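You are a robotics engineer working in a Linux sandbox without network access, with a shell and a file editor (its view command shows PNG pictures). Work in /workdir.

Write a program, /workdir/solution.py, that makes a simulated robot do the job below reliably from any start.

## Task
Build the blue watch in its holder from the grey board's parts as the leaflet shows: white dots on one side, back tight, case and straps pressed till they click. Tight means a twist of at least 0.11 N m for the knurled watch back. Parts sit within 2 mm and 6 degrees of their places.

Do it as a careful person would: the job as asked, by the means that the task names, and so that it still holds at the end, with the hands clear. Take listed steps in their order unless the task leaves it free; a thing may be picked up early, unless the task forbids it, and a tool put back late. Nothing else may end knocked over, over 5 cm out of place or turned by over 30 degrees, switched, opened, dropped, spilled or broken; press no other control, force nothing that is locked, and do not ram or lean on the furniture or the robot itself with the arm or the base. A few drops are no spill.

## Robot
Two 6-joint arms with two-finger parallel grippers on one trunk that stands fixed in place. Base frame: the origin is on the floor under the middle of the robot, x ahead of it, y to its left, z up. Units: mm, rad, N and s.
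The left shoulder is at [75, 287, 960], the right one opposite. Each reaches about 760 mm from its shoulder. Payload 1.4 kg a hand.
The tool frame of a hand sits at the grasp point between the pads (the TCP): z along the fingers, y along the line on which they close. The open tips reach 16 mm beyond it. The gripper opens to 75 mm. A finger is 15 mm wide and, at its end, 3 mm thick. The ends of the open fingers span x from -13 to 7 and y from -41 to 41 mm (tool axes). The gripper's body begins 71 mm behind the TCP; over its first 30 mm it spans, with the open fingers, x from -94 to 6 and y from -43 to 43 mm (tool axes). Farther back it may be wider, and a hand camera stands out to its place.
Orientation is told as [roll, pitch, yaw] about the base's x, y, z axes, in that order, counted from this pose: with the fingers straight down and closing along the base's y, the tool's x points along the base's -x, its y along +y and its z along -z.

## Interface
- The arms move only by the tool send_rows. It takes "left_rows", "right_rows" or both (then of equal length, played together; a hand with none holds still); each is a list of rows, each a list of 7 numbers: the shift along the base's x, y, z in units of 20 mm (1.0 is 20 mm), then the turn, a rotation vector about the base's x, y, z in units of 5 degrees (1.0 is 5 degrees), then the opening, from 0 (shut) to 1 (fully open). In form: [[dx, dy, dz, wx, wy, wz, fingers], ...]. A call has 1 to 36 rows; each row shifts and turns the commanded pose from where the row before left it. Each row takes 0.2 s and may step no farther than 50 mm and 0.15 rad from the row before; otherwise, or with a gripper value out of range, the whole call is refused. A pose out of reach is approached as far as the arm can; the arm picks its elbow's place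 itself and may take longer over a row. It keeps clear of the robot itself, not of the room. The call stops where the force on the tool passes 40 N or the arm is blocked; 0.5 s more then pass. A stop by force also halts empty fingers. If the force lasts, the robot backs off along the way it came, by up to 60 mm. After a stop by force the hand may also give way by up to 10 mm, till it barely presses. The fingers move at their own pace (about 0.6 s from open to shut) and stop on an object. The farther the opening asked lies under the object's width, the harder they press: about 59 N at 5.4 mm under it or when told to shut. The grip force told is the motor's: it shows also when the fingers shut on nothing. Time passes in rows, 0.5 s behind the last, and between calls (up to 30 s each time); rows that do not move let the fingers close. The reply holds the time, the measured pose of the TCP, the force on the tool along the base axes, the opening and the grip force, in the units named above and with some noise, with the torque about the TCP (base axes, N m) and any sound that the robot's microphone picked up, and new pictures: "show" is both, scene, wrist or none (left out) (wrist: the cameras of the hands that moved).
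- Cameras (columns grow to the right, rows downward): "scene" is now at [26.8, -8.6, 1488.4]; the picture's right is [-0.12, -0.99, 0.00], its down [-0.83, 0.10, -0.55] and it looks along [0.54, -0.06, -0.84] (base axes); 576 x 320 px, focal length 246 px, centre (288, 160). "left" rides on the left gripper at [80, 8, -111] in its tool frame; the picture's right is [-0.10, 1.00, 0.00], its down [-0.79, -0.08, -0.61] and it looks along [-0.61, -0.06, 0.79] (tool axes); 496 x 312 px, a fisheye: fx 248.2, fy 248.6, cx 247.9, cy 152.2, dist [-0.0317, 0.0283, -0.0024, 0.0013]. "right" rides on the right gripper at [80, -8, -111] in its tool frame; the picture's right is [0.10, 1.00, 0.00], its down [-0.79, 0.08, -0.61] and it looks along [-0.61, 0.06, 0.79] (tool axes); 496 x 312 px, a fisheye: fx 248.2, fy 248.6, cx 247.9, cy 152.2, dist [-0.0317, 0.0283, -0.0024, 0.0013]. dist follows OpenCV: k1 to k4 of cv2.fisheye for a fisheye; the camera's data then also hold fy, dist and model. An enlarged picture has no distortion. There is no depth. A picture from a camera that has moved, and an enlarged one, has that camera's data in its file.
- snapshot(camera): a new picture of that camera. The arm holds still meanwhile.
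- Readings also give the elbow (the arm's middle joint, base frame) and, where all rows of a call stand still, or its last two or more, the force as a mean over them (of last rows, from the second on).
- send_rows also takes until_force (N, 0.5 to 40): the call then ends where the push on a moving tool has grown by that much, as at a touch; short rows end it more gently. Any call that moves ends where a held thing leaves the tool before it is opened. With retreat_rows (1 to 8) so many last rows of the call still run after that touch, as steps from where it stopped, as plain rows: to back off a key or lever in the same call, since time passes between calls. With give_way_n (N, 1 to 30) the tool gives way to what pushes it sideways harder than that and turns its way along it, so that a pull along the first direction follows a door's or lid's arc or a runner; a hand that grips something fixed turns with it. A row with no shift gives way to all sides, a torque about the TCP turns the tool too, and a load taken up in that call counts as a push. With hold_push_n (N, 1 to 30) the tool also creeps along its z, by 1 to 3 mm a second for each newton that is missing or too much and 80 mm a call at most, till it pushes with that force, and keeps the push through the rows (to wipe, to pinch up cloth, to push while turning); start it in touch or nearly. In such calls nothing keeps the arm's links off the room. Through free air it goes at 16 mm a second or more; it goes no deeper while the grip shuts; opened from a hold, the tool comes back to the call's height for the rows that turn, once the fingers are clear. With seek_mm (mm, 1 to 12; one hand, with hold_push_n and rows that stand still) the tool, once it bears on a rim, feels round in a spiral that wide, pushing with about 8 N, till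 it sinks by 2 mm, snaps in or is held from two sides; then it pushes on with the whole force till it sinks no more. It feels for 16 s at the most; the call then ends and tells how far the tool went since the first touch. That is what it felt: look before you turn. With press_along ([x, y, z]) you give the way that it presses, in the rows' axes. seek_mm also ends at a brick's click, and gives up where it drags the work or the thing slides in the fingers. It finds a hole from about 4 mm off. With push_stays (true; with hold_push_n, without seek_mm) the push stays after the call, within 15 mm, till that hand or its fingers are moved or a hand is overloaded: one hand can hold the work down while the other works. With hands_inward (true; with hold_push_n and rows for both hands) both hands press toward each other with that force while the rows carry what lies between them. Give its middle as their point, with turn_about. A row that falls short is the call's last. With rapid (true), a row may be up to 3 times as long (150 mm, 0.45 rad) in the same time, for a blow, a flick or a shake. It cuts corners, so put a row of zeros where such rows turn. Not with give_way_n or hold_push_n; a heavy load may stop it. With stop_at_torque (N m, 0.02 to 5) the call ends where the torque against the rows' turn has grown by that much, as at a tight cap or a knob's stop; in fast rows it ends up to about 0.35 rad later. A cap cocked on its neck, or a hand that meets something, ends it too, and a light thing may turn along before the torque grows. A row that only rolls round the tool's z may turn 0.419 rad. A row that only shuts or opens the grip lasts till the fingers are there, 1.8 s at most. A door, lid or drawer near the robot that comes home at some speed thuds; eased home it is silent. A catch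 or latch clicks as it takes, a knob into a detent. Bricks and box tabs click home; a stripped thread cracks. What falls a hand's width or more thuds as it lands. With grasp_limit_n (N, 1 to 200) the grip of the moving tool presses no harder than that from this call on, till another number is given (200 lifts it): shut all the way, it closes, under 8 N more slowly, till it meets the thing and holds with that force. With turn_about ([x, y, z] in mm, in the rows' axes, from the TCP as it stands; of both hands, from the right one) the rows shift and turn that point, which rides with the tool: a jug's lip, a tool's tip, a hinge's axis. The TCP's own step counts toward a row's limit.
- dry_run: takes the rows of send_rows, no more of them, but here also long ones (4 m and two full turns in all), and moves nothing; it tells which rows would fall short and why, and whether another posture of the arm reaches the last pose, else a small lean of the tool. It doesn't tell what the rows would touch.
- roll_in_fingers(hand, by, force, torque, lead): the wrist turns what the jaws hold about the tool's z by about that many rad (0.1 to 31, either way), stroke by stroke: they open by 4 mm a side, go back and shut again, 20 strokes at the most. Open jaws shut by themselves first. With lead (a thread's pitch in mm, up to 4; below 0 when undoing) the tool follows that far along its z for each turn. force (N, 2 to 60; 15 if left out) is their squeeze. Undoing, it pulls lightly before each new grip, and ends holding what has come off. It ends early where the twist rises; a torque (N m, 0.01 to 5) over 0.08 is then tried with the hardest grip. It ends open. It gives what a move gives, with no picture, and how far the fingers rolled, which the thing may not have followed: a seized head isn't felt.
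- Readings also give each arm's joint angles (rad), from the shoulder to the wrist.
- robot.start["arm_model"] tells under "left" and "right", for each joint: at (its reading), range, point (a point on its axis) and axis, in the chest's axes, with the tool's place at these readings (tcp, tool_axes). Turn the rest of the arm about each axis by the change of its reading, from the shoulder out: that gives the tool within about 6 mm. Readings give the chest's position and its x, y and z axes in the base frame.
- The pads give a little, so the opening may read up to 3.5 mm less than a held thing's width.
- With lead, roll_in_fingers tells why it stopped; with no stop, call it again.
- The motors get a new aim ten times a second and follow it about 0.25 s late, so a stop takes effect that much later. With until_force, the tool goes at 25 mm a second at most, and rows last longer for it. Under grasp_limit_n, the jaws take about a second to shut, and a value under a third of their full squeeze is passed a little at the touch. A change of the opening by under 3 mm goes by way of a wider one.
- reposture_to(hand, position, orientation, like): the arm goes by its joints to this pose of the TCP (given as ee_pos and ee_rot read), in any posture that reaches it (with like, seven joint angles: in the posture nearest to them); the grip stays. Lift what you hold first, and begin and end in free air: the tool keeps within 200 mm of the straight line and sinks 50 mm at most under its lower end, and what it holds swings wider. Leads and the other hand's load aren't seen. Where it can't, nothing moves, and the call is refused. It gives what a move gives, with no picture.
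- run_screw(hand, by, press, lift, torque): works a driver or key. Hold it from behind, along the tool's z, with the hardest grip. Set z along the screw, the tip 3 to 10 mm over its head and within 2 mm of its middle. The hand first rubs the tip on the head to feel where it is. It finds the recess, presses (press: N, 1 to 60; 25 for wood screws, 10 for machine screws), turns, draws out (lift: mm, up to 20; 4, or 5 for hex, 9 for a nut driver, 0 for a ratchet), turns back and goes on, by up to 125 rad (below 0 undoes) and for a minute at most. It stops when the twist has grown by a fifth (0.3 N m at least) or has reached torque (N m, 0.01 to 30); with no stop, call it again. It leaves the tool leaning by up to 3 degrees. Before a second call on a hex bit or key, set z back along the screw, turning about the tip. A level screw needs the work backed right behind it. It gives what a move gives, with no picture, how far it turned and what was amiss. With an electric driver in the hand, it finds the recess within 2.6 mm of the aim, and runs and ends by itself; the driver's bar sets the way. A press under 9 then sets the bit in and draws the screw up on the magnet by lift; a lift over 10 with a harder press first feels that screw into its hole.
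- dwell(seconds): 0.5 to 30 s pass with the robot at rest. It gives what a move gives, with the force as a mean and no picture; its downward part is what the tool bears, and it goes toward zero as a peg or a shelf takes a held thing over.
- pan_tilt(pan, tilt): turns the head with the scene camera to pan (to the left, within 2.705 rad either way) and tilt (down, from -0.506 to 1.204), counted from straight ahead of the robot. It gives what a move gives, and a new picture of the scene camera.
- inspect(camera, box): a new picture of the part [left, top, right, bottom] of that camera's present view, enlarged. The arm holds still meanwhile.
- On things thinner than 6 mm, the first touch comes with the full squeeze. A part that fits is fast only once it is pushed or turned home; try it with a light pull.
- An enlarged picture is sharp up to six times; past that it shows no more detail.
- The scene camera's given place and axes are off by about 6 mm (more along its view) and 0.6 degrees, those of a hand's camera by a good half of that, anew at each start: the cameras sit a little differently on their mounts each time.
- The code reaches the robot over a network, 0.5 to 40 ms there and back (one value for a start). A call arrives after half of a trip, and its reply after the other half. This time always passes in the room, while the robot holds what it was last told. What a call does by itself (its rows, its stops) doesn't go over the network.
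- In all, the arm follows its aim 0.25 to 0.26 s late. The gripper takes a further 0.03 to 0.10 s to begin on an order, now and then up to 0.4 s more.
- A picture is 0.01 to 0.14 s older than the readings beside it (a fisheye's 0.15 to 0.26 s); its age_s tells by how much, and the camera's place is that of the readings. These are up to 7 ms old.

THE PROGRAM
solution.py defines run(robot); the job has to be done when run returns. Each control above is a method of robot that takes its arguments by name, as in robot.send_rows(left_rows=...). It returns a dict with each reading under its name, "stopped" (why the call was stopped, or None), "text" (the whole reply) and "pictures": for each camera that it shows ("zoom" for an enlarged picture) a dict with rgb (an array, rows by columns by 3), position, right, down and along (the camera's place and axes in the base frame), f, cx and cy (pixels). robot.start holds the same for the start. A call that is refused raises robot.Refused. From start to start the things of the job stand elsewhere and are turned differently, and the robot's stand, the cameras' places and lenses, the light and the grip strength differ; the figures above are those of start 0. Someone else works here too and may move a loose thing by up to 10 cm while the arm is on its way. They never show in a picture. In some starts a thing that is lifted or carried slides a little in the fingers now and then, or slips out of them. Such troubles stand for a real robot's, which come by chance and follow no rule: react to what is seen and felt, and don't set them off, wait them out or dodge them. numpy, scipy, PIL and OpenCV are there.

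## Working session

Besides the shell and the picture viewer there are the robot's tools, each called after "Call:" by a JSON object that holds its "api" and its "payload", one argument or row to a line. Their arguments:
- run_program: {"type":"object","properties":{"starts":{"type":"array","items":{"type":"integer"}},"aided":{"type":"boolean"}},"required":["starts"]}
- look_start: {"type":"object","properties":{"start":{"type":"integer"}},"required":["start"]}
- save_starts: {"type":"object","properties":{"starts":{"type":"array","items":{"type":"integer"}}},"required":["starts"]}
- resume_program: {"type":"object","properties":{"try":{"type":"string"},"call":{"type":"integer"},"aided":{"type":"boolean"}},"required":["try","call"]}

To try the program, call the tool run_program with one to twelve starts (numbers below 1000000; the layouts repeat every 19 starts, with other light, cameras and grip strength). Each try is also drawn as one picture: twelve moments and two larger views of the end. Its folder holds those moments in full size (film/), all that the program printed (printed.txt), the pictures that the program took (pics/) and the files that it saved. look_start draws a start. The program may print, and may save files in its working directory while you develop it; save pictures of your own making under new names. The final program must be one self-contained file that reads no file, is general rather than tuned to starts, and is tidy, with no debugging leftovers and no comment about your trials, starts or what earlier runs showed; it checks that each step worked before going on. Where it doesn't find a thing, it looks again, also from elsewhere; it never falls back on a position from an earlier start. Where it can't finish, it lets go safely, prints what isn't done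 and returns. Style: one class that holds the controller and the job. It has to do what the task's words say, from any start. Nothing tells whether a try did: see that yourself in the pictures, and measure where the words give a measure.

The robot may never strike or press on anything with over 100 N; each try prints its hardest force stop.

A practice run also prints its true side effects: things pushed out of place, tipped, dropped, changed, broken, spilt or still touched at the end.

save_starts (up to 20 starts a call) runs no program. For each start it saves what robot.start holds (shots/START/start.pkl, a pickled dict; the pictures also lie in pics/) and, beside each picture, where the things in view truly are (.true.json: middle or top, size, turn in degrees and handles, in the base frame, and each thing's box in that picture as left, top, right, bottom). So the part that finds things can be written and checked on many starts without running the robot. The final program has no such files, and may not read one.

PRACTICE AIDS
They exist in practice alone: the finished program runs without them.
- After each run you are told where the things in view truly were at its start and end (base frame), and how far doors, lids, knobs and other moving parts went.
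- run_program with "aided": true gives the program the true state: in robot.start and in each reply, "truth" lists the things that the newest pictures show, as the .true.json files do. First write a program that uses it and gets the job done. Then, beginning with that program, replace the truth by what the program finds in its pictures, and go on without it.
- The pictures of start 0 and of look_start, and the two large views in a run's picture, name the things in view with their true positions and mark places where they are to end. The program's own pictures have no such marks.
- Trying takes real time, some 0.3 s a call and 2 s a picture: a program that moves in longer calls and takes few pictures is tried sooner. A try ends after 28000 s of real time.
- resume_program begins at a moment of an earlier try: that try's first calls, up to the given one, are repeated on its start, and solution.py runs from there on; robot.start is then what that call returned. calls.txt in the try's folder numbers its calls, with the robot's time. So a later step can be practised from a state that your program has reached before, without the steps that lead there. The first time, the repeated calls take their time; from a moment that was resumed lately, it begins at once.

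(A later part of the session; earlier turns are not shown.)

```bash
cd /workdir && sed -n 1,420p src/d_job.py
```

```text
# ----------------------------------------------------------------------------------- the job

def part(kind, width, tips, home, seat, entry, play, proud=0.0, press=None, grip=0.0, middle=0.0, turns=range(0, 360, 15)):
    """How a part is handled.

    kind: whether it 'lies' in the open, is 'sunk' in the case, 'clicks' or 'screws' home.
    width: between the fingers. tips: height of the fingertips over its underside. home: its rest
    on the board. seat: its pose in the holder. entry: the height over the seat at which it, or
    the fingers, meet the watch. play: how far off it may be let go. proud: how high it stands
    till it is pressed or screwed home. press: the height, the opening and the angles at which the
    fingertips press it. grip, middle: where along its y the left and the right hand take it. turns: the
    angles from which it can be taken.
    """
    return SimpleNamespace(kind=kind, width=width, tips=tips, home=home and pose((*home, 14)), seat=seat, entry=entry,
                           play=play, proud=proud, press=press, grip=grip, middle=middle, turns=turns)


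STRAP = dict(entry=4.7, play=0.35, proud=1.4, press=(4.4, 13.0, [-90]), grip=-2.5, turns=(90, 270))
PARTS = {
    'bezel': part('lies', 42, 1.0, (55.5, 85), pose((0, 0, 13.44)), entry=3.5, play=0.8),
    'case': part('clicks', 40.3, 6.5, None, pose((0, 0, 15.15)), entry=3.8, play=0.5, proud=1.7, press=(11.9, 35.0, [-90]),
                 turns=[a + b for a in (90, 270) for b in range(-40, 41, 10)]),
    'display': part('sunk', 35, 1.5, (55.5, -85), pose((0, 0, 16.1)), entry=10.6, play=0.45, press=(8.2, 17.0, [-10, -30])),
    'ring': part('sunk', 35, 2.0, (-11.5, 85), pose((0, 0, 20.25)), entry=6.3, play=0.6, press=(4.2, 28.5, [-90])),
    'back': part('screws', 41.8, 2.8, (-11.5, 10), pose((0, 0, 24.71)), entry=6.0, play=0.45, proud=1.1,
                 press=(7.0, 24.0, [-90])),
    'buckle strap': part('clicks', 20, 0.8, (-12, -40), pose((0, -32.5, 21.15)), middle=-34, **STRAP),
    'holed strap': part('clicks', 20, 0.8, (-62, 20), pose((0, 32.5, 21.15), 180), middle=-45, **STRAP),
}
TWIST = 0.2                         # N m asked for the back
STROKE, STROKE_LEAN = 190, -15      # of the hand on the back; this lean puts the wrist right over it
HANDS = {'left': 'holder', 'right': 'board'}                            # what each arm takes its bearings from
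PARKED = {'left': pose((260, 500, 980), 0, -10) @ DOWN, 'right': pose((220, -530, 980), -40, -10) @ DOWN}
GAZES = ((0, 1.05, 330), (-0.4, 1.0, 420), (0.4, 1.0, 420), (0, 0.95, 420))   # pan, tilt and the pixels looked at
TABLE = 780.0
FEET = {'holder': 1.7, 'board': 0.0}                                    # heights of their frames over the table
TABLE_IN_FRONT = 90.0               # from the holder's middle to the table's edge
CARRY_HEIGHT = TABLE + 80           # of the TCP: clear of all that lies about, yet so low that a slip does no harm
RESERVE = 8.0                       # an arm that is nearer to its full stretch follows badly
FULL_OPENING, SPARE = 75.0, 11.0    # the widest opening, and how much wider than a part the fingers go
TOUCH, HARDEST_PRESS = 6.0, 28.0    # N; the first is more than the joints' friction shows
DIRECT = 6.0                        # the cost of a grasp under which the left hand takes a part itself
SWING = np.array([0.05, 0.06, 0.1, 0.1, 0.1, 0.12])                     # how far each joint turns in one row
STICTION = np.array([0.004, 0.009, 0.006, 0.006, 0.006, 0.005])         # how far each joint may trail its command
JOINT_SCATTER = np.array([0.004, 0.002, 0.002, 0.0015, 0.0015, 0.002])  # the first joint also has play
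ARM_DOUBT = np.array([8.0, 8.0, 15.0])                                  # how far off an arm may be, away from its bearings
LYING_FLAT = (10, 10, 0.3, 0.2, 0.2, 10)
HAND_BODY = np.vstack([lattice([-94, -44, 6], [-43, 0, 43], [-71, -101]), lattice([60, 105], [-25, 25], [-90, -130])])


def hand_points(width):
    """Points on the fingers, the gripper's body and its camera."""
    tips = np.vstack([FINGER_SECTIONS[0] + share * (FINGER_SECTIONS[1] - FINGER_SECTIONS[0]) for share in (0, 0.25, 0.5, 1)])
    return np.vstack([*on_fingers(np.vstack([tips, (tips[:2] + tips[2:4]) / 2]), width), HAND_BODY])


def grasp(name, along, turn, lean):
    """The tool's pose on a part. It leans about the line on which the fingers close, one corner lowest."""
    contact = np.clip(0.6 - lean / 4, -3.5, 4.8)
    low_corner = max((6 - contact) * -np.sin(np.radians(lean)), (contact + 4.8) * np.sin(np.radians(lean)))
    return pose((0, along, PARTS[name].tips + low_corner), turn, lean) @ DOWN @ pose((-contact, 0, -16))


def best_change(miss, slopes):
    """The joint change that takes a miss under 1 most surely, given that a joint which moves at all jumps."""
    best = np.inf, None
    for used in lattice(*[(0, 1)] * 6)[1:]:
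        change = np.linalg.lstsq(slopes * used, miss, rcond=None)[0] * used
        scatter = used * (JOINT_SCATTER ** 2 + np.maximum(0.004 - np.abs(change), 0) ** 2)
        left = norm(miss - slopes @ change)
        best = min(best, (left ** 2 + scatter @ (slopes ** 2).sum(0) + 1000 * (left > 0.9), change), key=lambda found: found[0])
    return best[1]


class WatchBuilder:
    """The controller of both arms and the job that they do."""

    def __init__(self, robot):
        self.robot, self.reply = robot, robot.start
        self.errors = {hand: NO_ERROR for hand in HANDS}            # how each tool stands off its readings
        self.mounts = {hand: inv(self.reading(hand)) @ camera_pose(robot.start['pictures'][hand]) for hand in HANDS}
        self.leads = {hand: np.zeros(6) for hand in HANDS}          # where each joint's command lies within its stiction
        self.lags = {hand: np.zeros(6) for hand in HANDS}           # what each joint has fallen behind since it swung free
        self.openings = {hand: FULL_OPENING for hand in HANDS}
        self.scene_picture = robot.start['pictures']['scene']
        self.scene_error = 0.0                                      # how far the scene camera sits off along its view
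        self.gazes = list(GAZES)                                    # the likeliest first
        self.edge = None                                            # x of the table's front edge
        self.places = {}                                            # poses of the things that lie about
        self.built = {}                                             # the parts put into the holder, and how each lies off its seat
        self.case_shift = np.eye(4)                                 # how the case lies off its seat
        self.held = None                                            # the hand, its part and that part's pose in it
        self.misses = []                                            # tool poses at which a grip has failed
        self.todo = list(PARTS)
        self.clicked = False                                        # whether the first of these was heard to click home

    # ---- moving

    def call(self, control, **arguments):
        reply = getattr(self.robot, control)(**arguments)
        if self.todo and PARTS[self.todo[0]].kind == 'clicks' and any(word in str(reply.get('heard')) for word in ('snap', 'click')):
            self.clicked = True
            self.built.setdefault(self.todo[0], np.eye(4))
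        if control != 'inspect':
            self.reply = reply
        return reply

    def reading(self, hand):
        """The tool's pose as read. The joint angles tell its turn more finely than its own reading does."""
        side, angles = 1 if hand == 'right' else -1, np.delete(self.reply[hand + '_joint angles'], 2)
        tool = forward(hand, (angles - (0, 0, 0, 0, np.pi / 2, 0)) * (side, 1, 1, 1, -side, -side))
        tool[:3, 3] = self.reply[hand + '_ee_pos']
        return tool

    def joints(self, hand):
        return inverse(hand, self.reading(hand))[0]

    def joints_for(self, hand, tool):
        return inverse(hand, tool, self.errors[hand], RESERVE)[0]

    def tool(self, hand, q=None):
        """The tool's true pose as reckoned, now or at other joint angles."""
        return forward(hand, self.joints(hand) if q is None else q, self.errors[hand])

    def push(self, hand):
        """The force with which the tool bears down."""
        return self.reply[hand + '_wrist_force'][2]

    def touching(self, hand):
        return norm(np.multiply(self.reply[hand + '_wrist_force'], (0.7, 0.7, 1))) > TOUCH

    def correct(self, hand, change):
        """Takes up that the tool truly stands off its reckoned pose by a change."""
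        q, true = self.joints(hand), change @ self.tool(hand)
        self.errors[hand] = least_squares(lambda error: difference(true, forward(hand, q, error)), self.errors[hand], method='lm').x

    def send(self, hand, steps, **feeling):
        """Sends steps (shifts and rotation vectors) as rows, and raises if they fail or the held part is lost."""
        rows = [[*(step[:3] / 20), *(np.degrees(step[3:]) / 5), self.openings[hand] / FULL_OPENING] for step in steps]
        for first in range(0, len(rows), 36):
            self.call('send_rows', show='none', **{hand + '_rows': np.array(rows[first:first + 36]).tolist()}, **feeling)
            stop = self.reply['stopped']
            if stop:
                self.lags[hand] = np.zeros(6)
            if self.held and self.held.hand == hand and self.reply[hand + '_width'] < PARTS[self.held.name].width - 8:
                name, self.held = self.held.name, None
                raise RuntimeError(f'the {name} slipped out of the {hand} hand')
            if stop and not feeling and (self.held or 'left the tool' not in stop):
                raise RuntimeError(f'the {hand} arm was {stop}')

    def follow(self, hand, path, pace=25.0, still=2, **feeling):
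        """Moves through joint angles. The command keeps the lead over the arm that it has now."""
        steps, last = [], forward(hand, self.joints(hand))
        for q in path:
            goal = forward(hand, q)
            step = difference(goal, last)
            count = int(max(norm(step[:3]) / pace, norm(step[3:]) / 0.13)) + 1
            steps, last = steps + [step / count] * count, goal
        self.send(hand, steps + [np.zeros(6)] * still, **feeling)
        if not self.reply['stopped']:
            trail = path[-1] - self.joints(hand)
            self.leads[hand] = np.clip(self.leads[hand] + trail, -STICTION, STICTION)
            self.lags[hand] = self.lags[hand] + trail

    def move(self, hand, goal, pace=25.0, still=2):
        self.follow(hand, [self.joints_for(hand, goal)], pace, still)

    def relax(self, hand):
        """Takes back what the command has run ahead of an arm that bears on something."""
        if self.push(hand) > TOUCH / 2 or self.touching(hand):
            self.follow(hand, [self.joints(hand) - self.lags[hand]], pace=10, still=1)

    def rise(self, hand, height):
        """Goes straight up till the TCP is at least at a height."""
        self.relax(hand)
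        start = self.tool(hand)
        for _ in range(4):
            if self.tool(hand)[2, 3] > height - 4:
                return
            self.move(hand, raised(start, height - start[2, 3]), pace=12, still=1)

    def travel(self, hand, goal):
        """Rises clear of the things, swings over by the joints and sinks to the goal."""
        self.rise(hand, CARRY_HEIGHT)
        q0, q1 = self.joints(hand), self.joints_for(hand, raised(goal, max(CARRY_HEIGHT - goal[2, 3], 0)))
        start, above = self.tool(hand), self.tool(hand, q1)
        path = []
        for share in np.linspace(0, 1, int((np.abs(q1 - q0) / SWING).max()) + 2)[1:]:
            between = self.tool(hand, q0 + share * (q1 - q0))
            lowest = start[2, 3] + share * (above[2, 3] - start[2, 3])
            path.append(self.joints_for(hand, self.clear_of_leaflet(raised(between, max(lowest - between[2, 3], 0)))))
        self.follow(hand, path + [q1])
        self.lags[hand] = np.zeros(6)
        self.settle(hand, above, 3, 4)
        if above[2, 3] > goal[2, 3] + 1:
            self.settle(hand, goal, 2.5, 2.5)

    def clear_of_leaflet(self, tool):
        """A pose drawn back toward the robot as far as keeps the hand well away from the standing leaflet."""
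        if 'leaflet' not in self.places:
            return tool
        points = apply(inv(self.places['leaflet']) @ tool, hand_points(FULL_OPENING))
        beside = np.maximum(np.abs(points[:, 1]) - SHAPES['leaflet'].high[1] - 35, 0)
        return pose((-1.2 * max((65 - points[:, 2] - 2.5 * beside).max(), 0), 0, 0)) @ tool

    def settle(self, hand, goal, sideways, upright, degrees=1.5, point=(0, 0, 16), above=0.0, floor=0.0, tries=25):
        """Corrects the command until a point of the tool rests within the tolerances of its goal.

        The joints stick and then jump, so each step moves only those that promise a gain. With a
        height above, the point stops that much short, on the arc by which the shoulder alone
        would bring it down to the goal. Where the point dips under a floor or the hand touches
        something, it is left there.
        """
        at = pose(point)
        scale = 1 / np.r_[sideways, sideways, upright, np.radians(degrees) * np.ones(3)]
        for count in range(tries + 1):
            q = self.joints(hand)
            now = self.tool(hand) @ at
            slopes = np.array([difference(self.tool(hand, q + step) @ at, now) * 1000 for step in np.eye(6) / 1000]).T
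            miss = difference(goal @ at, now)
            if above:
                arc = slopes[:, 1] / slopes[2, 1] - np.eye(6)[2]
                miss, slopes = miss - arc * miss[2] + np.eye(6)[2] * above, slopes - np.outer(arc, slopes[2])
            miss, slopes = miss * scale, slopes * scale[:, None]
            there = max(norm(miss[:2]), abs(miss[2]), norm(miss[3:])) < 1
            if there or count == tries or count and now[2, 3] < floor or self.touching(hand):
                return there
            change = best_change(miss, slopes)
            if np.abs(change).max() > 0.06:
                change = self.joints_for(hand, raised(goal, above)) - q
            way, lead = np.sign(change), self.leads[hand]
            slack = np.maximum(0.6 * STICTION - way * lead, 0)
            self.follow(hand, [q + way * (slack + np.maximum(np.abs(change) - 0.003, 0.0015))], pace=8, still=1)

    def set_fingers(self, hand, opening):
        self.openings[hand] = opening
        self.send(hand, [np.zeros(6)] * 3)

    def park(self, hand):
        if norm(self.tool(hand)[:3, 3] - PARKED[hand][:3, 3]) > 30:
            self.rise(hand, CARRY_HEIGHT + 40)
            self.travel(hand, PARKED[hand])

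    # ---- looking

    def scene_view(self, centre, width):
        """The scene camera's enlarged picture, so many of its pixels wide, around a point."""
        whole = self.scene_picture
        size = np.array(whole['rgb'].shape[1::-1])
        x, y, z = apply(inv(camera_pose(whole)), np.array([centre], float))[0]
        extent = size * width / size[0]
        corner = np.clip(np.array([whole['cx'], whole['cy']]) + whole['f'] * np.array([x, y]) / z - extent / 2, 0, size - extent)
        picture = self.call('inspect', camera='scene', box=np.r_[corner, corner + extent].tolist())['pictures']['zoom']
        return make_view(picture, camera_pose(picture) @ pose((0, 0, self.scene_error)), 15)

    def hand_view(self, hand, centre, radius, masked=True):
        """A hand camera's enlarged picture of a ball around a point."""
        whole, tool = self.robot.start['pictures'][hand], self.tool(hand)
        camera = tool @ self.mounts[hand]
        size = np.array(whole['rgb'].shape[1::-1])
        ray = apply(inv(camera), np.array([centre], float))[0]
        aside = ray[:2] / norm(ray[:2]) * np.arctan2(norm(ray[:2]), ray[2])
        extent = np.clip(2 * whole['f'] * np.arctan(radius / norm(ray)), size[0] / 6, size[1])
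        corner = np.clip(np.array([whole['cx'], whole['cy']]) + whole['f'] * aside - extent / 2, 0, size - extent)
        picture = self.call('inspect', camera=hand, box=np.r_[corner, corner + extent].tolist())['pictures']['zoom']
        view = make_view(picture, camera, 5)
        if masked:
            mask_fingers(view, tool, self.reply[hand + '_width'])
        return view

    def seat(self, name):
        """Where a part belongs: the bezel and the case in the holder, the others on the case as it lies."""
        return self.places['holder'] @ (np.eye(4) if name == 'bezel' else self.case_shift) @ PARTS[name].seat

    def things(self, without=()):
        """The shapes and poses of all that lies on the table or in the holder."""
        poses = {**self.places, **{name: self.seat(name) @ shift for name, shift in self.built.items()}}
        return [(SHAPES[name], where) for name, where in poses.items() if name not in without]

    def hiding(self, where, *names):
        """The parts, other than the named ones, that may hide a thing at a pose."""
        others = [(thing, place) for thing, place in self.things((*names, 'board', 'leaflet', 'holder'))
                  if norm(place[:2, 3] - where[:2, 3]) < 150]
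        if self.held and self.held.name not in names:
            others.append((SHAPES[self.held.name], self.tool(self.held.hand) @ self.held.pose))
        return others

    def find_plate(self, name, view, centre):
        """The pose and the score of the holder or the board, at the height that its size in the picture tells."""
        guesses = [pose(centre + (0, 0, FEET[name]), yaw) for yaw in range(0, 360, 6)]
        rough = levelled(search([view], SHAPES[name], guesses, (200, 400), LYING_FLAT, tries=4)[0])
        close, findings = self.scene_view(rough[:3, 3], SHAPES[name].high[0] + 80), []
        for flip in (0, 180):
            guesses = [at_height(close, rough, rough[2, 3] + z) @ pose(yaw=flip + yaw) for z in spread(18, 9) for yaw in spread(9, 1.5)]
            findings.append(search([close], SHAPES[name], guesses, 15, (10, 10, 20, 1, 1, 10), tries=2))
        return better(*findings)

    def survey(self):
        """Finds the holder, the board and the leaflet with the scene camera, and how far off that camera sits."""
        for hand in HANDS:
            self.park(hand)
        for _ in GAZES:
            pan, tilt, width = self.gazes[0]
            self.scene_picture = self.call('pan_tilt', pan=pan, tilt=tilt)['pictures']['scene']
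            centre = apply(pose(yaw=np.degrees(pan)), np.array([[520, 0, TABLE]]))[0]
            view = self.scene_view(centre, width)
            found = {name: self.find_plate(name, view, centre) for name in FEET}
            if min(score for _, score in found.values()) > 1.5:
                break
            self.gazes.append(self.gazes.pop(0))
        else:
            raise RuntimeError('the holder and the board are not to be seen')
        error = np.mean([TABLE + FEET[name] - where[2, 3] for name, (where, _) in found.items()]) / view.camera[2, 2]
        shift = pose(error * view.camera[:3, 2])
        self.scene_error, view.camera = self.scene_error + error, shift @ view.camera
        for name, (where, _) in found.items():
            self.places[name] = at_height(view, shift @ where, TABLE + FEET[name])
        holder = self.places['holder'][:3, 3]
        guesses = [pose(holder + (90, 90, 0), yaw, -54) for yaw in spread(24, 4)]
        self.places['leaflet'] = search([view], SHAPES['leaflet'], guesses, (100, 200), (10, 10, 0.3, 2, 2, 10))[0]
        self.edge = self.edge or holder[0] - TABLE_IN_FRONT

    def ground(self, place):
        """The height of what lies under a place: the table, the board or the holder's plate."""
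        for name in FEET:
            plate, (x, y, _) = SHAPES[name].solids[0], apply(inv(self.places[name]), np.array([place], float))[0]
            if abs(x) < plate.high[0] and abs(y) < plate.high[1]:
                return TABLE + FEET[name] + plate.high[2]
        return TABLE

    def align(self, hand, view, known, where):
        """Corrects an arm's reckoned pose, and a view of its camera, by where a known thing was seen."""
        self.correct(hand, known @ inv(where))
        view.camera = known @ inv(where) @ view.camera

    def register(self, hand, view, reach, turn=0):
        """Takes an arm's bearings from its camera's view of the holder or the board; tells if it saw it."""
        thing, known, leans = SHAPES[HANDS[hand]], self.places[HANDS[hand]], spread(0.8 * turn, 4)
        guesses = [known @ pose((0, 0, z), yaw, pitch, roll)
                   for z in spread(reach / 4, 5 + turn) for yaw in spread(turn, 2.5) for pitch in leans for roll in leans]
        where, score = search([view], thing, guesses, reach, (reach,) * 3 + (turn + 1,) * 3, self.hiding(known), 2 + int(turn / 2))
        if score > 1.3:
            self.align(hand, view, known, where)
        return score > 1.3

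    def register_closely(self, view, reach):
        """As register, for the left arm at the watch: the nest around the watch has the last word."""
        if not self.register('left', view, reach):
            return False
        known, windows = self.places['holder'], (1.5, 1.0, 1.0, 0.6, 0.6, 0.4, 0.3)
        self.align('left', view, known, fit([view], SHAPES['nest'], known, (5, 5, 5, 1, 1, 1), self.hiding(known), windows))
        return True

    def register_past_strap(self, name, view, reach):
        """As register, where a strap and the fingers hide much of the holder: the watch in it then counts too."""
        known, strap = self.places['holder'], [(SHAPES[name], self.tool('left') @ self.held.pose if self.held else self.seat(name))]
        watch = joined(view, [(SHAPES['holder'], known), *self.things((*self.places, 'display', 'ring', name))])
        if reach > 5:
            where, score = search([view], watch, [raised(known, z) for z in spread(3, 1)], reach, (2, 2, 1, 0.5, 0.5, 0.5), strap, 4, 0.6)
        else:
            where, score = search([view], watch, [known], reach, (2, 2, 0.15, 0.2, 0.2, 0.5), strap, 1, 0.6)
        if score > 0.5:
            self.align('left', view, known, where)
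        return score > 0.5

    def overlook(self, hand):
        """Brings a hand's camera high over the holder or the board."""
        centre = self.places[HANDS[hand]][:3, 3]
        yaw = -60 if hand == 'left' else np.degrees(np.arctan2(*(centre - ARM_BASE[hand])[1::-1]))
        self.travel(hand, pose(centre + (0, 0, 120), yaw) @ pose((-45, 0, 0), pitch=-20) @ DOWN)

    def calibrate(self, hand):
        """Learns where a hand's camera sits against its fingers, and where the arm truly is."""
        self.errors[hand], self.openings[hand] = NO_ERROR, 45.0
        self.overlook(hand)
        for aside in (30, -60, 30):
            tool = self.tool(hand)
            view = self.hand_view(hand, apply(tool, np.array([[0, 0, 2]]))[0], 42, masked=False)
            shift, score = finger_shift(view, tool, self.reply[hand + '_width'])
            if score > 0.55:
                self.mounts[hand] = pose(shift) @ self.mounts[hand]
                break
            self.travel(hand, pose((0, aside, 0)) @ tool)
        else:
            raise RuntimeError(f'the {hand} fingers are not to be seen')
        for turn in (5, 9):
            if self.register(hand, self.hand_view(hand, self.places[HANDS[hand]][:3, 3], 190), 40, turn):
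                return self.park(hand)
        raise RuntimeError(f'the {hand} camera does not find the {HANDS[hand]}')

    def table_views(self):
        """Pictures of the table with their middles: first from the scene camera, then from each hand."""
        board = self.places['board'][:3, 3]
        for aside in (0, 300, -250):
            yield self.scene_view(board + (0, aside, 0), 192), board + (0, aside, 0)
        for hand, name in HANDS.items():
            self.overlook(hand)
            view = self.hand_view(hand, self.places[name][:3, 3], 250)
            self.park(hand)
            yield view, np.r_[board[0], self.places[name][1, 3], TABLE]

    def spot_near(self, name, view, guess, reach):
        """Notes a part's pose if a picture shows it lying near a guess."""
        where, score = search([view], SHAPES[name], [guess], reach, LYING_FLAT, tries=1)
        if score > SHAPES[name].sure - 0.25:
            self.places[name] = levelled(where)

    def spot_on_rests(self):
        """Notes the parts that lie on their rests on the board, and forgets where the others were."""
        view = self.scene_view(self.places['board'][:3, 3], 192)
        for name, spec in PARTS.items():
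            self.places.pop(name, None)
            if spec.home is not None and name not in self.built:
                self.spot_near(name, view, self.places['board'] @ spec.home, 8)

    def spot(self, name):
        """Looks for a part anywhere on the table in front of the board's far edge."""
        thing, best = SHAPES[name], (None, 0.0)
        for view, middle in self.table_views():
```

```bash
cd /workdir && sed -n 420,860p src/d_job.py
```

```text
        for view, middle in self.table_views():
            for other, place in self.things(('board', 'leaflet', 'holder')):
                if other.paints[0][1] == thing.paints[0][1]:
                    mask(view, place, other.edges[:, :3])
            guesses = [pose(middle + (-10, 0, 3), yaw) for yaw in (range(0, 360, 10) if thing.turns else [0])]
            where, score = search([view], thing, guesses, (155, 290), LYING_FLAT, tries=5)
            best = better(best, (at_height(view, where, self.ground(where[:3, 3])), score))
            if score > thing.sure:
                break
        if best[1] > 1.0:
            self.places[name] = best[0]

    def see(self, hand, name, reach):
        """Measures a lying part with a hand's camera. One that lies flat also tells the arm where it is."""
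        thing, known = SHAPES[name], self.places[name]
        others = self.hiding(known, name)
        views = [self.hand_view(hand, apply(known, (thing.low + thing.high)[None] / 2)[0], thing.size / 2 + reach + 5)]
        yaws = spread(0.6 * reach, 5) if thing.turns else [0]
        guesses = [known @ pose((0, 0, z), yaw) for z in spread(reach / 3, 3) for yaw in yaws]
        where, score = search(views, thing, guesses, reach, (5, 5, 5, 3, 3, 5), others)
        if score < 1.65:
            guesses = [levelled(known) @ pose((0, 0, z), yaw, pitch, roll) for z in (-6, 0, 6) for yaw in yaws
                       for pitch in spread(12, 12) for roll in spread(12, 12)]
            where, score = better((where, score), search(views, thing, guesses, reach, (5, 5, 5, 8, 8, 5), others, 6))
        if score < 1.15:
            raise RuntimeError(f'the {name} is not where it was')
        if tilt_of(where) < 3.5:
            shift = pose(np.clip((known - where)[:3, 3], -ARM_DOUBT, ARM_DOUBT))
            self.correct(hand, shift)
            where = shift @ levelled(where)
        self.places[name] = where

    def see_held(self, view):
        """Measures the pose of the held part in the fingers; tells if it saw it."""
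        thing, tool = SHAPES[self.held.name], self.tool(self.held.hand)
        known = tool @ self.held.pose
        where, score = search([view], thing, [known], 2.5, (2, 2, 2, 2, 2, 2), tries=1)
        if score < 1.3:
            pivot = tool @ pose((0, 0, 14))
            guesses = [pivot @ pose((0, 0, z), pitch=lean) @ inv(pivot) @ known for z in spread(4, 2) for lean in spread(20, 5)]
            where, score = better((where, score), search([view], thing, guesses, 10, (3, 3, 3, 4, 4, 4)))
        if score > 0.9:
            self.held.pose = inv(tool) @ where
        return score > 0.9

    def see_watch(self, name, reach):
        """Looks at a part's seat, and measures the holder, the case in it and a held part in that one picture."""
        centre = (self.seat(name) + self.seat('case'))[:3, 3] / 2
        if self.held:
            centre[2] = (self.tool('left') @ self.held.pose)[2, 3] - 4
        view = self.hand_view('left', centre, 62)
        crowded = 'strap' in name and self.reply['left_width'] < 25
        if not (crowded and self.register_past_strap(name, view, reach) or self.register_closely(view, reach)):
            raise RuntimeError('the holder is not where it was')
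        if self.held and not self.see_held(view):
            raise RuntimeError(f'the {name} does not sit in the fingers as it should')
        if 'case' in self.built and name != 'case' and not crowded:
            self.see_case(view, closed='strap' in name)
        return view

    def see_case(self, view, closed):
        """Measures how the case lies in the holder, where it has some play."""
        seat = self.places['holder'] @ PARTS['case'].seat
        thing, left_out = (SHAPES['closed case'], ('case', 'back')) if closed else (SHAPES['case'], ('case',))
        where, score = search([view], thing, [seat], 3 if closed else 2, (1, 1, 0.2, 0.15, 0.15, 1), self.hiding(seat, *left_out), 1)
        if score < 0.7 and self.reply['left_width'] > 45:
            raise RuntimeError('the case has left its seat')
        self.case_shift = flattened(inv(self.places['holder']) @ where)

    # ---- planning

    def strain(self, hand, tools):
        """A cost for each tool pose that grows toward the end of the arm's reach and of the wrist's range."""
        cost = 0
        for height in (0, 30):
            q, spare = inverse(hand, raised(tools, height), self.errors[hand])
            room = (WRIST_LIMITS - np.abs(q[..., 3:])).min(-1)
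            cost = np.maximum(cost, np.where((spare < RESERVE) | (room < 0.05), np.inf,
                                             6 * ramp(spare, 35, RESERVE) ** 2 + 12 * ramp(spare, 2 * RESERVE, RESERVE) ** 2
                                             + 4 * ramp(room, 0.3, 0.05) ** 2))
        return cost

    def clearance(self, points, without):
        """For each set of points, the least distance to the things."""
        least = np.full(points.shape[:-2], np.inf)
        for thing, where in self.things(without):
            local = apply(inv(where), points)
            near = (np.maximum(thing.low - local, local - thing.high).max(-1) < 30).any(-1)
            least[near] = np.minimum(least[near], distance(thing.solids, local[near]).min(-1))
        return least

    def crowding(self, name, tools):
        """A cost for how near the open hand comes to other things on its way down to each pose."""
        points = apply(tools, hand_points(PARTS[name].width + SPARE)) + (0, 0, 3)
        return (30 * ramp(self.clearance(points, (name,)), 2, -3) + 2 * ramp(self.clearance(points + (0, 0, 8), (name,)), 9, 2)
                + 10 * ramp(self.clearance(points[:, -len(HAND_BODY):], ()), 25, 0))

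    def at_seat(self, name, turns):
        """Poses of the left tool on a seated part, turned against the holder by some angles, and their costs."""
        ways = lattice(np.array(turns) - yaw_of(PARTS[name].seat), range(0, -26, -5))
        tools = np.array([grasp(name, PARTS[name].grip, *way) for way in ways])
        return tools, (ways[:, 1] / 20) ** 2 + self.strain('left', self.seat(name) @ tools)

    def grasps(self, hand, name):
        """The ways in which a hand can hold a part, as poses of the tool on it, and their costs."""
        spec = PARTS[name]
        if hand == 'right':
            ways = lattice(spec.turns, range(-35, 26, 5))
            return np.array([grasp(name, spec.middle, *way) for way in ways]), (ways[:, 1] / 20) ** 2
        tools, cost = self.at_seat(name, [-90])
        turns = [0] if SHAPES[name].turns else spec.turns
        return np.vstack([pose(yaw=turn) @ tools for turn in turns]), np.tile(cost, len(turns))

    def relays(self, name):
        """Free poses for a part on the table, and what it costs to get it from each into the left hand."""
        rows = lattice(self.edge + np.array([22, 30, 45, 65, 90]), [self.places['board'][1, 3] - 210, *spread(180, 20)],
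                       range(0, 360, 15))
        spots = np.array([pose((x, y, TABLE), yaw) for x, y, yaw in rows]) @ pose((0, -PARTS[name].middle, 0))
        outline = apply(spots, thinned(SHAPES[name].edges[:, :3], 80))
        room, brink = self.clearance(outline, (name,)), outline[..., 0].min(-1) - self.edge
        free = (room > 11) & (brink > 0)
        spots, cost = spots[free], (4 * ramp(room, 30, 11) ** 2 + 4 * ramp(brink, 20, 0) ** 2)[free]
        tools, grasp_cost = self.grasps('left', name)
        direct = cost + (grasp_cost + self.strain('left', spots[:, None] @ tools)).min(1)
        tools, grasp_cost = self.grasps('right', name)
        strain = self.strain('right', spots[:, None] @ tools)
        regrasped = cost + 8 + (grasp_cost + strain + (strain + direct[:, None]).min(0)).min(1)
        return spots, np.minimum(np.minimum(direct, regrasped), cost + 60)

    def plan(self, hand, name):
        """The best grasp on a part where it lies, and its cost."""
        tools, cost = self.grasps(hand, name)
        goals = self.places[name] @ tools
        cost = cost + self.strain(hand, goals) + self.crowding(name, goals)
        for missed in self.misses:
            cost += 12 * (np.abs(goals[:, :3, 1] @ missed[:3, 1]) > 0.94) * (norm(goals[:, :3, 3] - missed[:3, 3], axis=1) < 20)
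        if hand == 'right' and cost.min() < np.inf:
            tools, cost = tools[cost < np.inf], cost[cost < np.inf]
            spots, onward = self.relays(name)
            cost += (onward[:, None] + self.strain(hand, spots[:, None] @ tools)).min(0)
        return tools[cost.argmin()], cost.min()

    # ---- handling

    def grip(self, hand, name, goal):
        """Shuts the fingers if the hand has got near enough to its goal, and tells whether they hold a loose part."""
        miss = (goal - self.tool(hand))[:3, 3]
        self.relax(hand)
        if norm(miss[:2]) < 5 and abs(miss[2]) < 5:
            self.set_fingers(hand, 0.0)
            if abs(self.reply[hand + '_width'] - PARTS[name].width + 1.5) < 3 and not self.clicked:
                return True
            self.let_go(hand, name)
        return False

    def take(self, hand, name):
        """Grips a lying part and lifts it."""
        self.openings[hand], bearings = PARTS[name].width + SPARE, self.errors[hand]
        tool, cost = self.plan(hand, name)
        if cost == np.inf:
            raise RuntimeError(f'the {hand} hand cannot get at the {name}')
        self.travel(hand, raised(self.places[name] @ tool, 45))
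        self.see(hand, name, 25)
        closer, cost = self.plan(hand, name)
        tool = closer if cost < np.inf else tool
        self.travel(hand, raised(self.places[name] @ tool, 14))
        self.see(hand, name, 8)
        goal = self.places[name] @ tool
        self.settle(hand, raised(goal, 4), 1.2, 2)
        self.settle(hand, goal, 1.0, 0.8)
        if not self.grip(hand, name, goal):
            self.misses.append(goal)
            raise RuntimeError(f'the {hand} hand missed the {name}')
        where = inv(self.tool(hand)) @ self.places.pop(name)
        centred = pose((0, -where[1, 3], 0)) @ where
        if not SHAPES[name].turns:
            centred = centred @ pose(yaw=yaw_of(inv(centred) @ DOWN) + 90)
        self.held = SimpleNamespace(hand=hand, name=name, pose=centred)
        self.rise(hand, CARRY_HEIGHT)
        self.errors[hand] = bearings

    def let_go(self, hand, name):
        self.held = None
        self.set_fingers(hand, PARTS[name].width + SPARE - 2)

    def put_down(self):
        """Sets the held part on the table, feeling for it, and takes the hand out of the way."""
        hand, name = self.held.hand, self.held.name
        spots, cost = self.relays(name)
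        tools = spots @ inv(self.held.pose)
        spot = spots[(cost + self.strain(hand, tools) + self.crowding(name, tools)).argmin()]
        self.travel(hand, raised(spot, 30) @ inv(self.held.pose))
        self.see_held(self.hand_view(hand, (self.tool(hand) @ self.held.pose)[:3, 3], SHAPES[name].size))
        self.settle(hand, raised(spot, 12) @ inv(self.held.pose), 2, 3)
        for _ in range(8):
            before = self.tool(hand)
            self.move(hand, raised(before, -5), pace=3, still=1)
            if before[2, 3] - self.tool(hand)[2, 3] < 2 and self.push(hand) > 0.6 * TOUCH:
                break
        self.relax(hand)
        where = self.tool(hand) @ self.held.pose
        self.let_go(hand, name)
        self.places[name] = raised(flattened(where), TABLE)
        self.park(hand)
        self.spot_near(name, self.scene_view(spot[:3, 3], 40 + SHAPES[name].size * 1.4), self.places[name], 15)
        self.correct(hand, pose(np.clip((self.places[name] - where)[:3, 3], -ARM_DOUBT, ARM_DOUBT)))

    def fetch(self, name):
        """Gets a part into the left hand, by way of the right one where that is needed."""
        if name not in self.places:
            raise RuntimeError(f'the {name} is not to be seen')
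        for _ in range(3):
            cost = self.plan('left', name)[1]
            if cost < DIRECT or cost < self.plan('right', name)[1] + 8:
                break
            self.park('left')
            self.take('right', name)
            self.put_down()
        self.take('left', name)

    # ---- building

    def entry(self):
        """The height over its seat at which the held part, or the fingers around it, meet the watch."""
        spec = PARTS[self.held.name]
        tips = apply(inv(self.held.pose), on_fingers(FINGER_SECTIONS[0], spec.width))[..., 2].min()
        if tips < -3.5:
            raise RuntimeError(f'the {self.held.name} has slid in the fingers')
        return spec.entry + (max(0.3 - tips, 0) if spec.kind == 'sunk' else 0)

    def aim(self, name):
        """Brings the held part to rest just over what guides it into its seat."""
        spec, gap = PARTS[name], 2.3
        degrees = np.array([2.3, 2.3, 1.8 if SHAPES[name].turns else 10])
        catching = self.seat(name)[2, 3] + spec.entry - 1 if spec.kind == 'screws' else 0.0    # a thread takes hold down there
        self.see_watch(name, 15)
        for count in range(12):
            play, height = spec.play + 0.06 * count, self.entry() + gap
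            limits = (0.8 * play, 1.3, degrees) if count else (1.2, 1.5, 0.8)
            goal = raised(self.seat(name), height if count else height + 1) @ inv(self.held.pose)
            settled = self.settle('left', goal, *limits, self.held.pose[:3, 3], floor=catching, tries=12)
            if self.push('left') > TOUCH / 2:
                gap = min(gap + 0.8, 4.5)
            elif not settled and gap < 3.5:
                gap += 0.4
            self.see_watch(name, 5)
            where = self.tool('left') @ self.held.pose
            miss = difference(where, self.seat(name))
            aimed = norm(miss[:2]) < play and miss[2] < height + 2.2 and norm(np.degrees(miss[3:]) / degrees) < 1.1
            if aimed or self.clicked or where[2, 3] < catching and norm(miss[:2]) < 2.5:
                return
            if self.touching('left'):
                self.rise('left', self.tool('left')[2, 3] + 10)
        raise RuntimeError(f'the {name} does not come to rest over its seat')

    def drop_in(self, name):
        """Lets the held part go over its seat. After a mishap there it may have slipped in, or caught on the watch."""
        held = self.held
        self.travel('left', raised(self.seat(name), PARTS[name].entry + 14) @ inv(held.pose))
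        try:
            self.aim(name)
        except RuntimeError:
            miss = difference(self.tool('left') @ held.pose, self.seat(name))
            near = norm(miss[:2]) < 4 and miss[2] < PARTS[name].entry + 6
            if not (self.clicked or near and (PARTS[name].proud or not self.held)):
                raise
        self.relax('left')
        self.let_go('left', name)
        self.built[name] = np.eye(4)

    def examine(self, name):
        """Looks from two sides at a part that was put in, and tells its pose."""
        thing, spec, views = SHAPES[name], PARTS[name], []
        self.rise('left', CARRY_HEIGHT)
        self.openings['left'] = 65.0
        for yaw, back in ((-20, 35), (-90, 0)):
            over = self.places['holder'] @ pose(spec.seat[:3, 3] * (1, 0.5, 0) + (0, 0, 62), yaw)
            self.travel('left', over @ pose((-back, 0, 0), pitch=-5) @ DOWN)
            views.append(self.see_watch(name, 12))
        seat = self.seat(name)
        others, yaws = self.hiding(seat, name), spread(20, 10) if thing.turns and spec.kind == 'sunk' else [0]
        guesses = [seat @ pose((0, 0, z), yaw) for z in {0.0, spec.proud} for yaw in yaws]
        seated, score = search(views, thing, guesses, 1.5, (1, 1, 1, 1, 1, 2), others, 1)
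        if self.clicked:
            return seated
        guesses = [seat @ pose((0, 0, z), yaw, pitch, roll)
                   for z in (2, 5, 8) for yaw in yaws for pitch in spread(8, 8) for roll in spread(8, 8)]
        where, score = better((seated, score + 0.03), search(views, thing, guesses, 8, (2, 2, 2, 4, 4, 4), others))
        if score < 1.15:
            del self.built[name]
            raise RuntimeError(f'the {name} is not to be seen in the holder')
        return where

    def in_seat(self, name, where, fastened, count):
        """Whether a part lies in its seat, ready to be fastened if it needs that. Less is asked with each attempt."""
        spec, miss = PARTS[name], difference(where, self.seat(name))
        if spec.kind == 'sunk':
            limits = np.array([1.9, 0.75, 1.7, 1.8]) + count * np.array([0, 0.02, 0.05, 0.3])
        else:
            limits = (1.9, spec.proud + (2.2 if spec.kind == 'clicks' and not fastened else 1.2), 3.4, 5)
        return all(np.array([norm(miss[:2]), miss[2], tilt_of(where), abs(np.degrees(miss[5]))]) < limits)

    def press(self, name, height, force):
        """Presses with the fingertips on a part that stands so high over its seat, up to a force or a click.

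        Only the shoulder turns, which leaves the other joints stuck where they were aimed.
        """
        spec = PARTS[name]
        top, self.openings['left'], turns = spec.press
        tools, cost = self.at_seat(name, turns)
        tool = raised(tools[cost.argmin()], top + height - spec.tips)
        self.travel('left', raised(self.seat(name) @ tool, 9))
        for reach in (12, 5):
            self.see_watch(name, reach)
            self.settle('left', self.seat(name) @ tool, 0.6, 2, above=4)
        for _ in range(28):
            if self.clicked or self.push('left') > force:
                break
            self.follow('left', [self.joints('left') + (0, 0.008, 0, 0, 0, 0)], still=1)

    def nudge(self, name, where, count):
        """Presses on a part that lies askew in the case, and rubs it toward its low side or turns it true.

        With each attempt it presses otherwise and twists the other way.
        """
        miss, downhill = difference(where, self.seat(name)), where[:2, 2]
        self.press(name, miss[2] + 10 * norm(downhill), 4 + 2 * (count % 3))
        start, centre = self.tool('left'), pose(where[:3, 3])
        if tilt_of(where) > 1.7:
            change = pose((*(5 * downhill / norm(downhill)), 0), -14 * (-1) ** count if count else 0)
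        else:
            change = pose((*-miss[:2], 0), -np.degrees(miss[5]) - np.sign(miss[5]) * SHAPES[name].turns)
        for _ in range(9 if tilt_of(where) > 1.7 else 2):
            self.move('left', centre @ change @ inv(centre) @ start, pace=1.5, still=1)
            if (self.tool('left') @ inv(start) @ centre - centre)[:2, 3] @ change[:2, 3] > 15:
                break

    def stroke(self):
        """Grips the back and turns it, bearing down on it, till the twist rises; tells the angle turned."""
        bearing = np.degrees(np.arctan2(*(self.seat('back')[:3, 3] - ARM_BASE['left'])[1::-1]))
        tool = pose((0, 0, 3.6), bearing + STROKE / 2 - yaw_of(self.seat('back')), STROKE_LEAN) @ DOWN @ pose((-1.5, 0, -16))
        self.openings['left'] = PARTS['back'].width + SPARE
        self.travel('left', raised(self.seat('back') @ tool, 14))
        self.see_watch('back', 12)
        self.settle('left', raised(self.seat('back') @ tool, 3), 1, 1.5)
        self.see_watch('back', 5)
        self.settle('left', self.seat('back') @ tool, 0.7, 0.8, 1.0)
        if not self.grip('left', 'back', self.seat('back') @ tool):
            raise RuntimeError('the left hand missed the back')
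        start, centre = self.tool('left'), pose(self.seat('back')[:3, 3])
        path = [self.joints_for('left', centre @ pose(yaw=-turn) @ inv(centre) @ start) for turn in np.linspace(0, STROKE, 34)]
        self.follow('left', path, still=1, hold_push_n=3, press_along=[0, 0, -1], stop_at_torque=TWIST)
        turned, stop = (yaw_of(start @ inv(self.tool('left'))) + 60) % 360 - 60, str(self.reply['stopped'])
        self.openings['left'] = PARTS['back'].width + SPARE
        self.move('left', raised(self.tool('left'), 20), pace=5)
        return turned if 'torque' in stop else STROKE

    def screw(self):
        """Turns the back till the twist has ended two strokes running at their start, or till the fingers must be slipping."""
        turns = []
        while sum(turns) < 7 * STROKE and len(turns) < 14 and (len(turns) < 2 or turns[-2] > 15 or turns[-1] > 6):
            turns.append(self.stroke())

    def mount(self, name):
        """Does one step of the leaflet, going on from where an earlier attempt at it ended."""
        spec, fastened = PARTS[name], False
        for count in range(9):
            if name not in self.built:
                self.fetch(name)
                self.drop_in(name)
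                fastened = False
            where = self.examine(name)
            right, miss = self.clicked or self.in_seat(name, where, fastened, count), difference(where, self.seat(name))
            if right and name == 'case':
                self.case_shift = flattened(inv(self.places['holder']) @ where)
            if right and 'strap' in name:
                self.built[name] = flattened(inv(self.seat(name)) @ where)
            if self.clicked or right and (not spec.proud or fastened and miss[2] < 0.2 + 0.07 * count):
                return
            if right and spec.kind == 'clicks':
                self.press(name, max(miss[2], spec.proud), HARDEST_PRESS)
            elif right:
                self.screw()
            elif spec.kind in ('sunk', 'screws') and norm(miss[:2]) < 6:
                self.nudge(name, where, count)
            else:
                del self.built[name]
                self.places[name] = where
            fastened = right
            self.relax('left')
        raise RuntimeError(f'the {name} does not go home')

    def take_stock(self):
        """Frees the hands, and finds the things and the arms' true poses anew."""
        self.survey()
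        if self.held:
            self.put_down()
        for hand in HANDS:
            self.calibrate(hand)
        self.spot_on_rests()
        for name in PARTS:
            if name not in self.built and name not in self.places:
                self.spot(name)

    def withdraw(self):
        """Puts down what is still held and takes both hands away."""
        for _ in range(3):
            try:
                if self.held:
                    self.put_down()
                for hand in HANDS:
                    self.park(hand)
                return
            except (RuntimeError, self.robot.Refused) as mishap:
                print(f'While withdrawing, {mishap}.')

    def build(self):
        for _ in range(10):
            try:
                self.take_stock()
                while self.todo:
                    self.mount(self.todo[0])
                    self.todo, self.clicked = self.todo[1:], False
                break
            except (RuntimeError, self.robot.Refused) as mishap:
                print(f'Looking again, since {mishap}.')
        self.withdraw()
        print(f'Not done: {", ".join(self.todo)}.' if self.todo else 'The watch is built.')


def run(robot):
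    WatchBuilder(robot).build()
```

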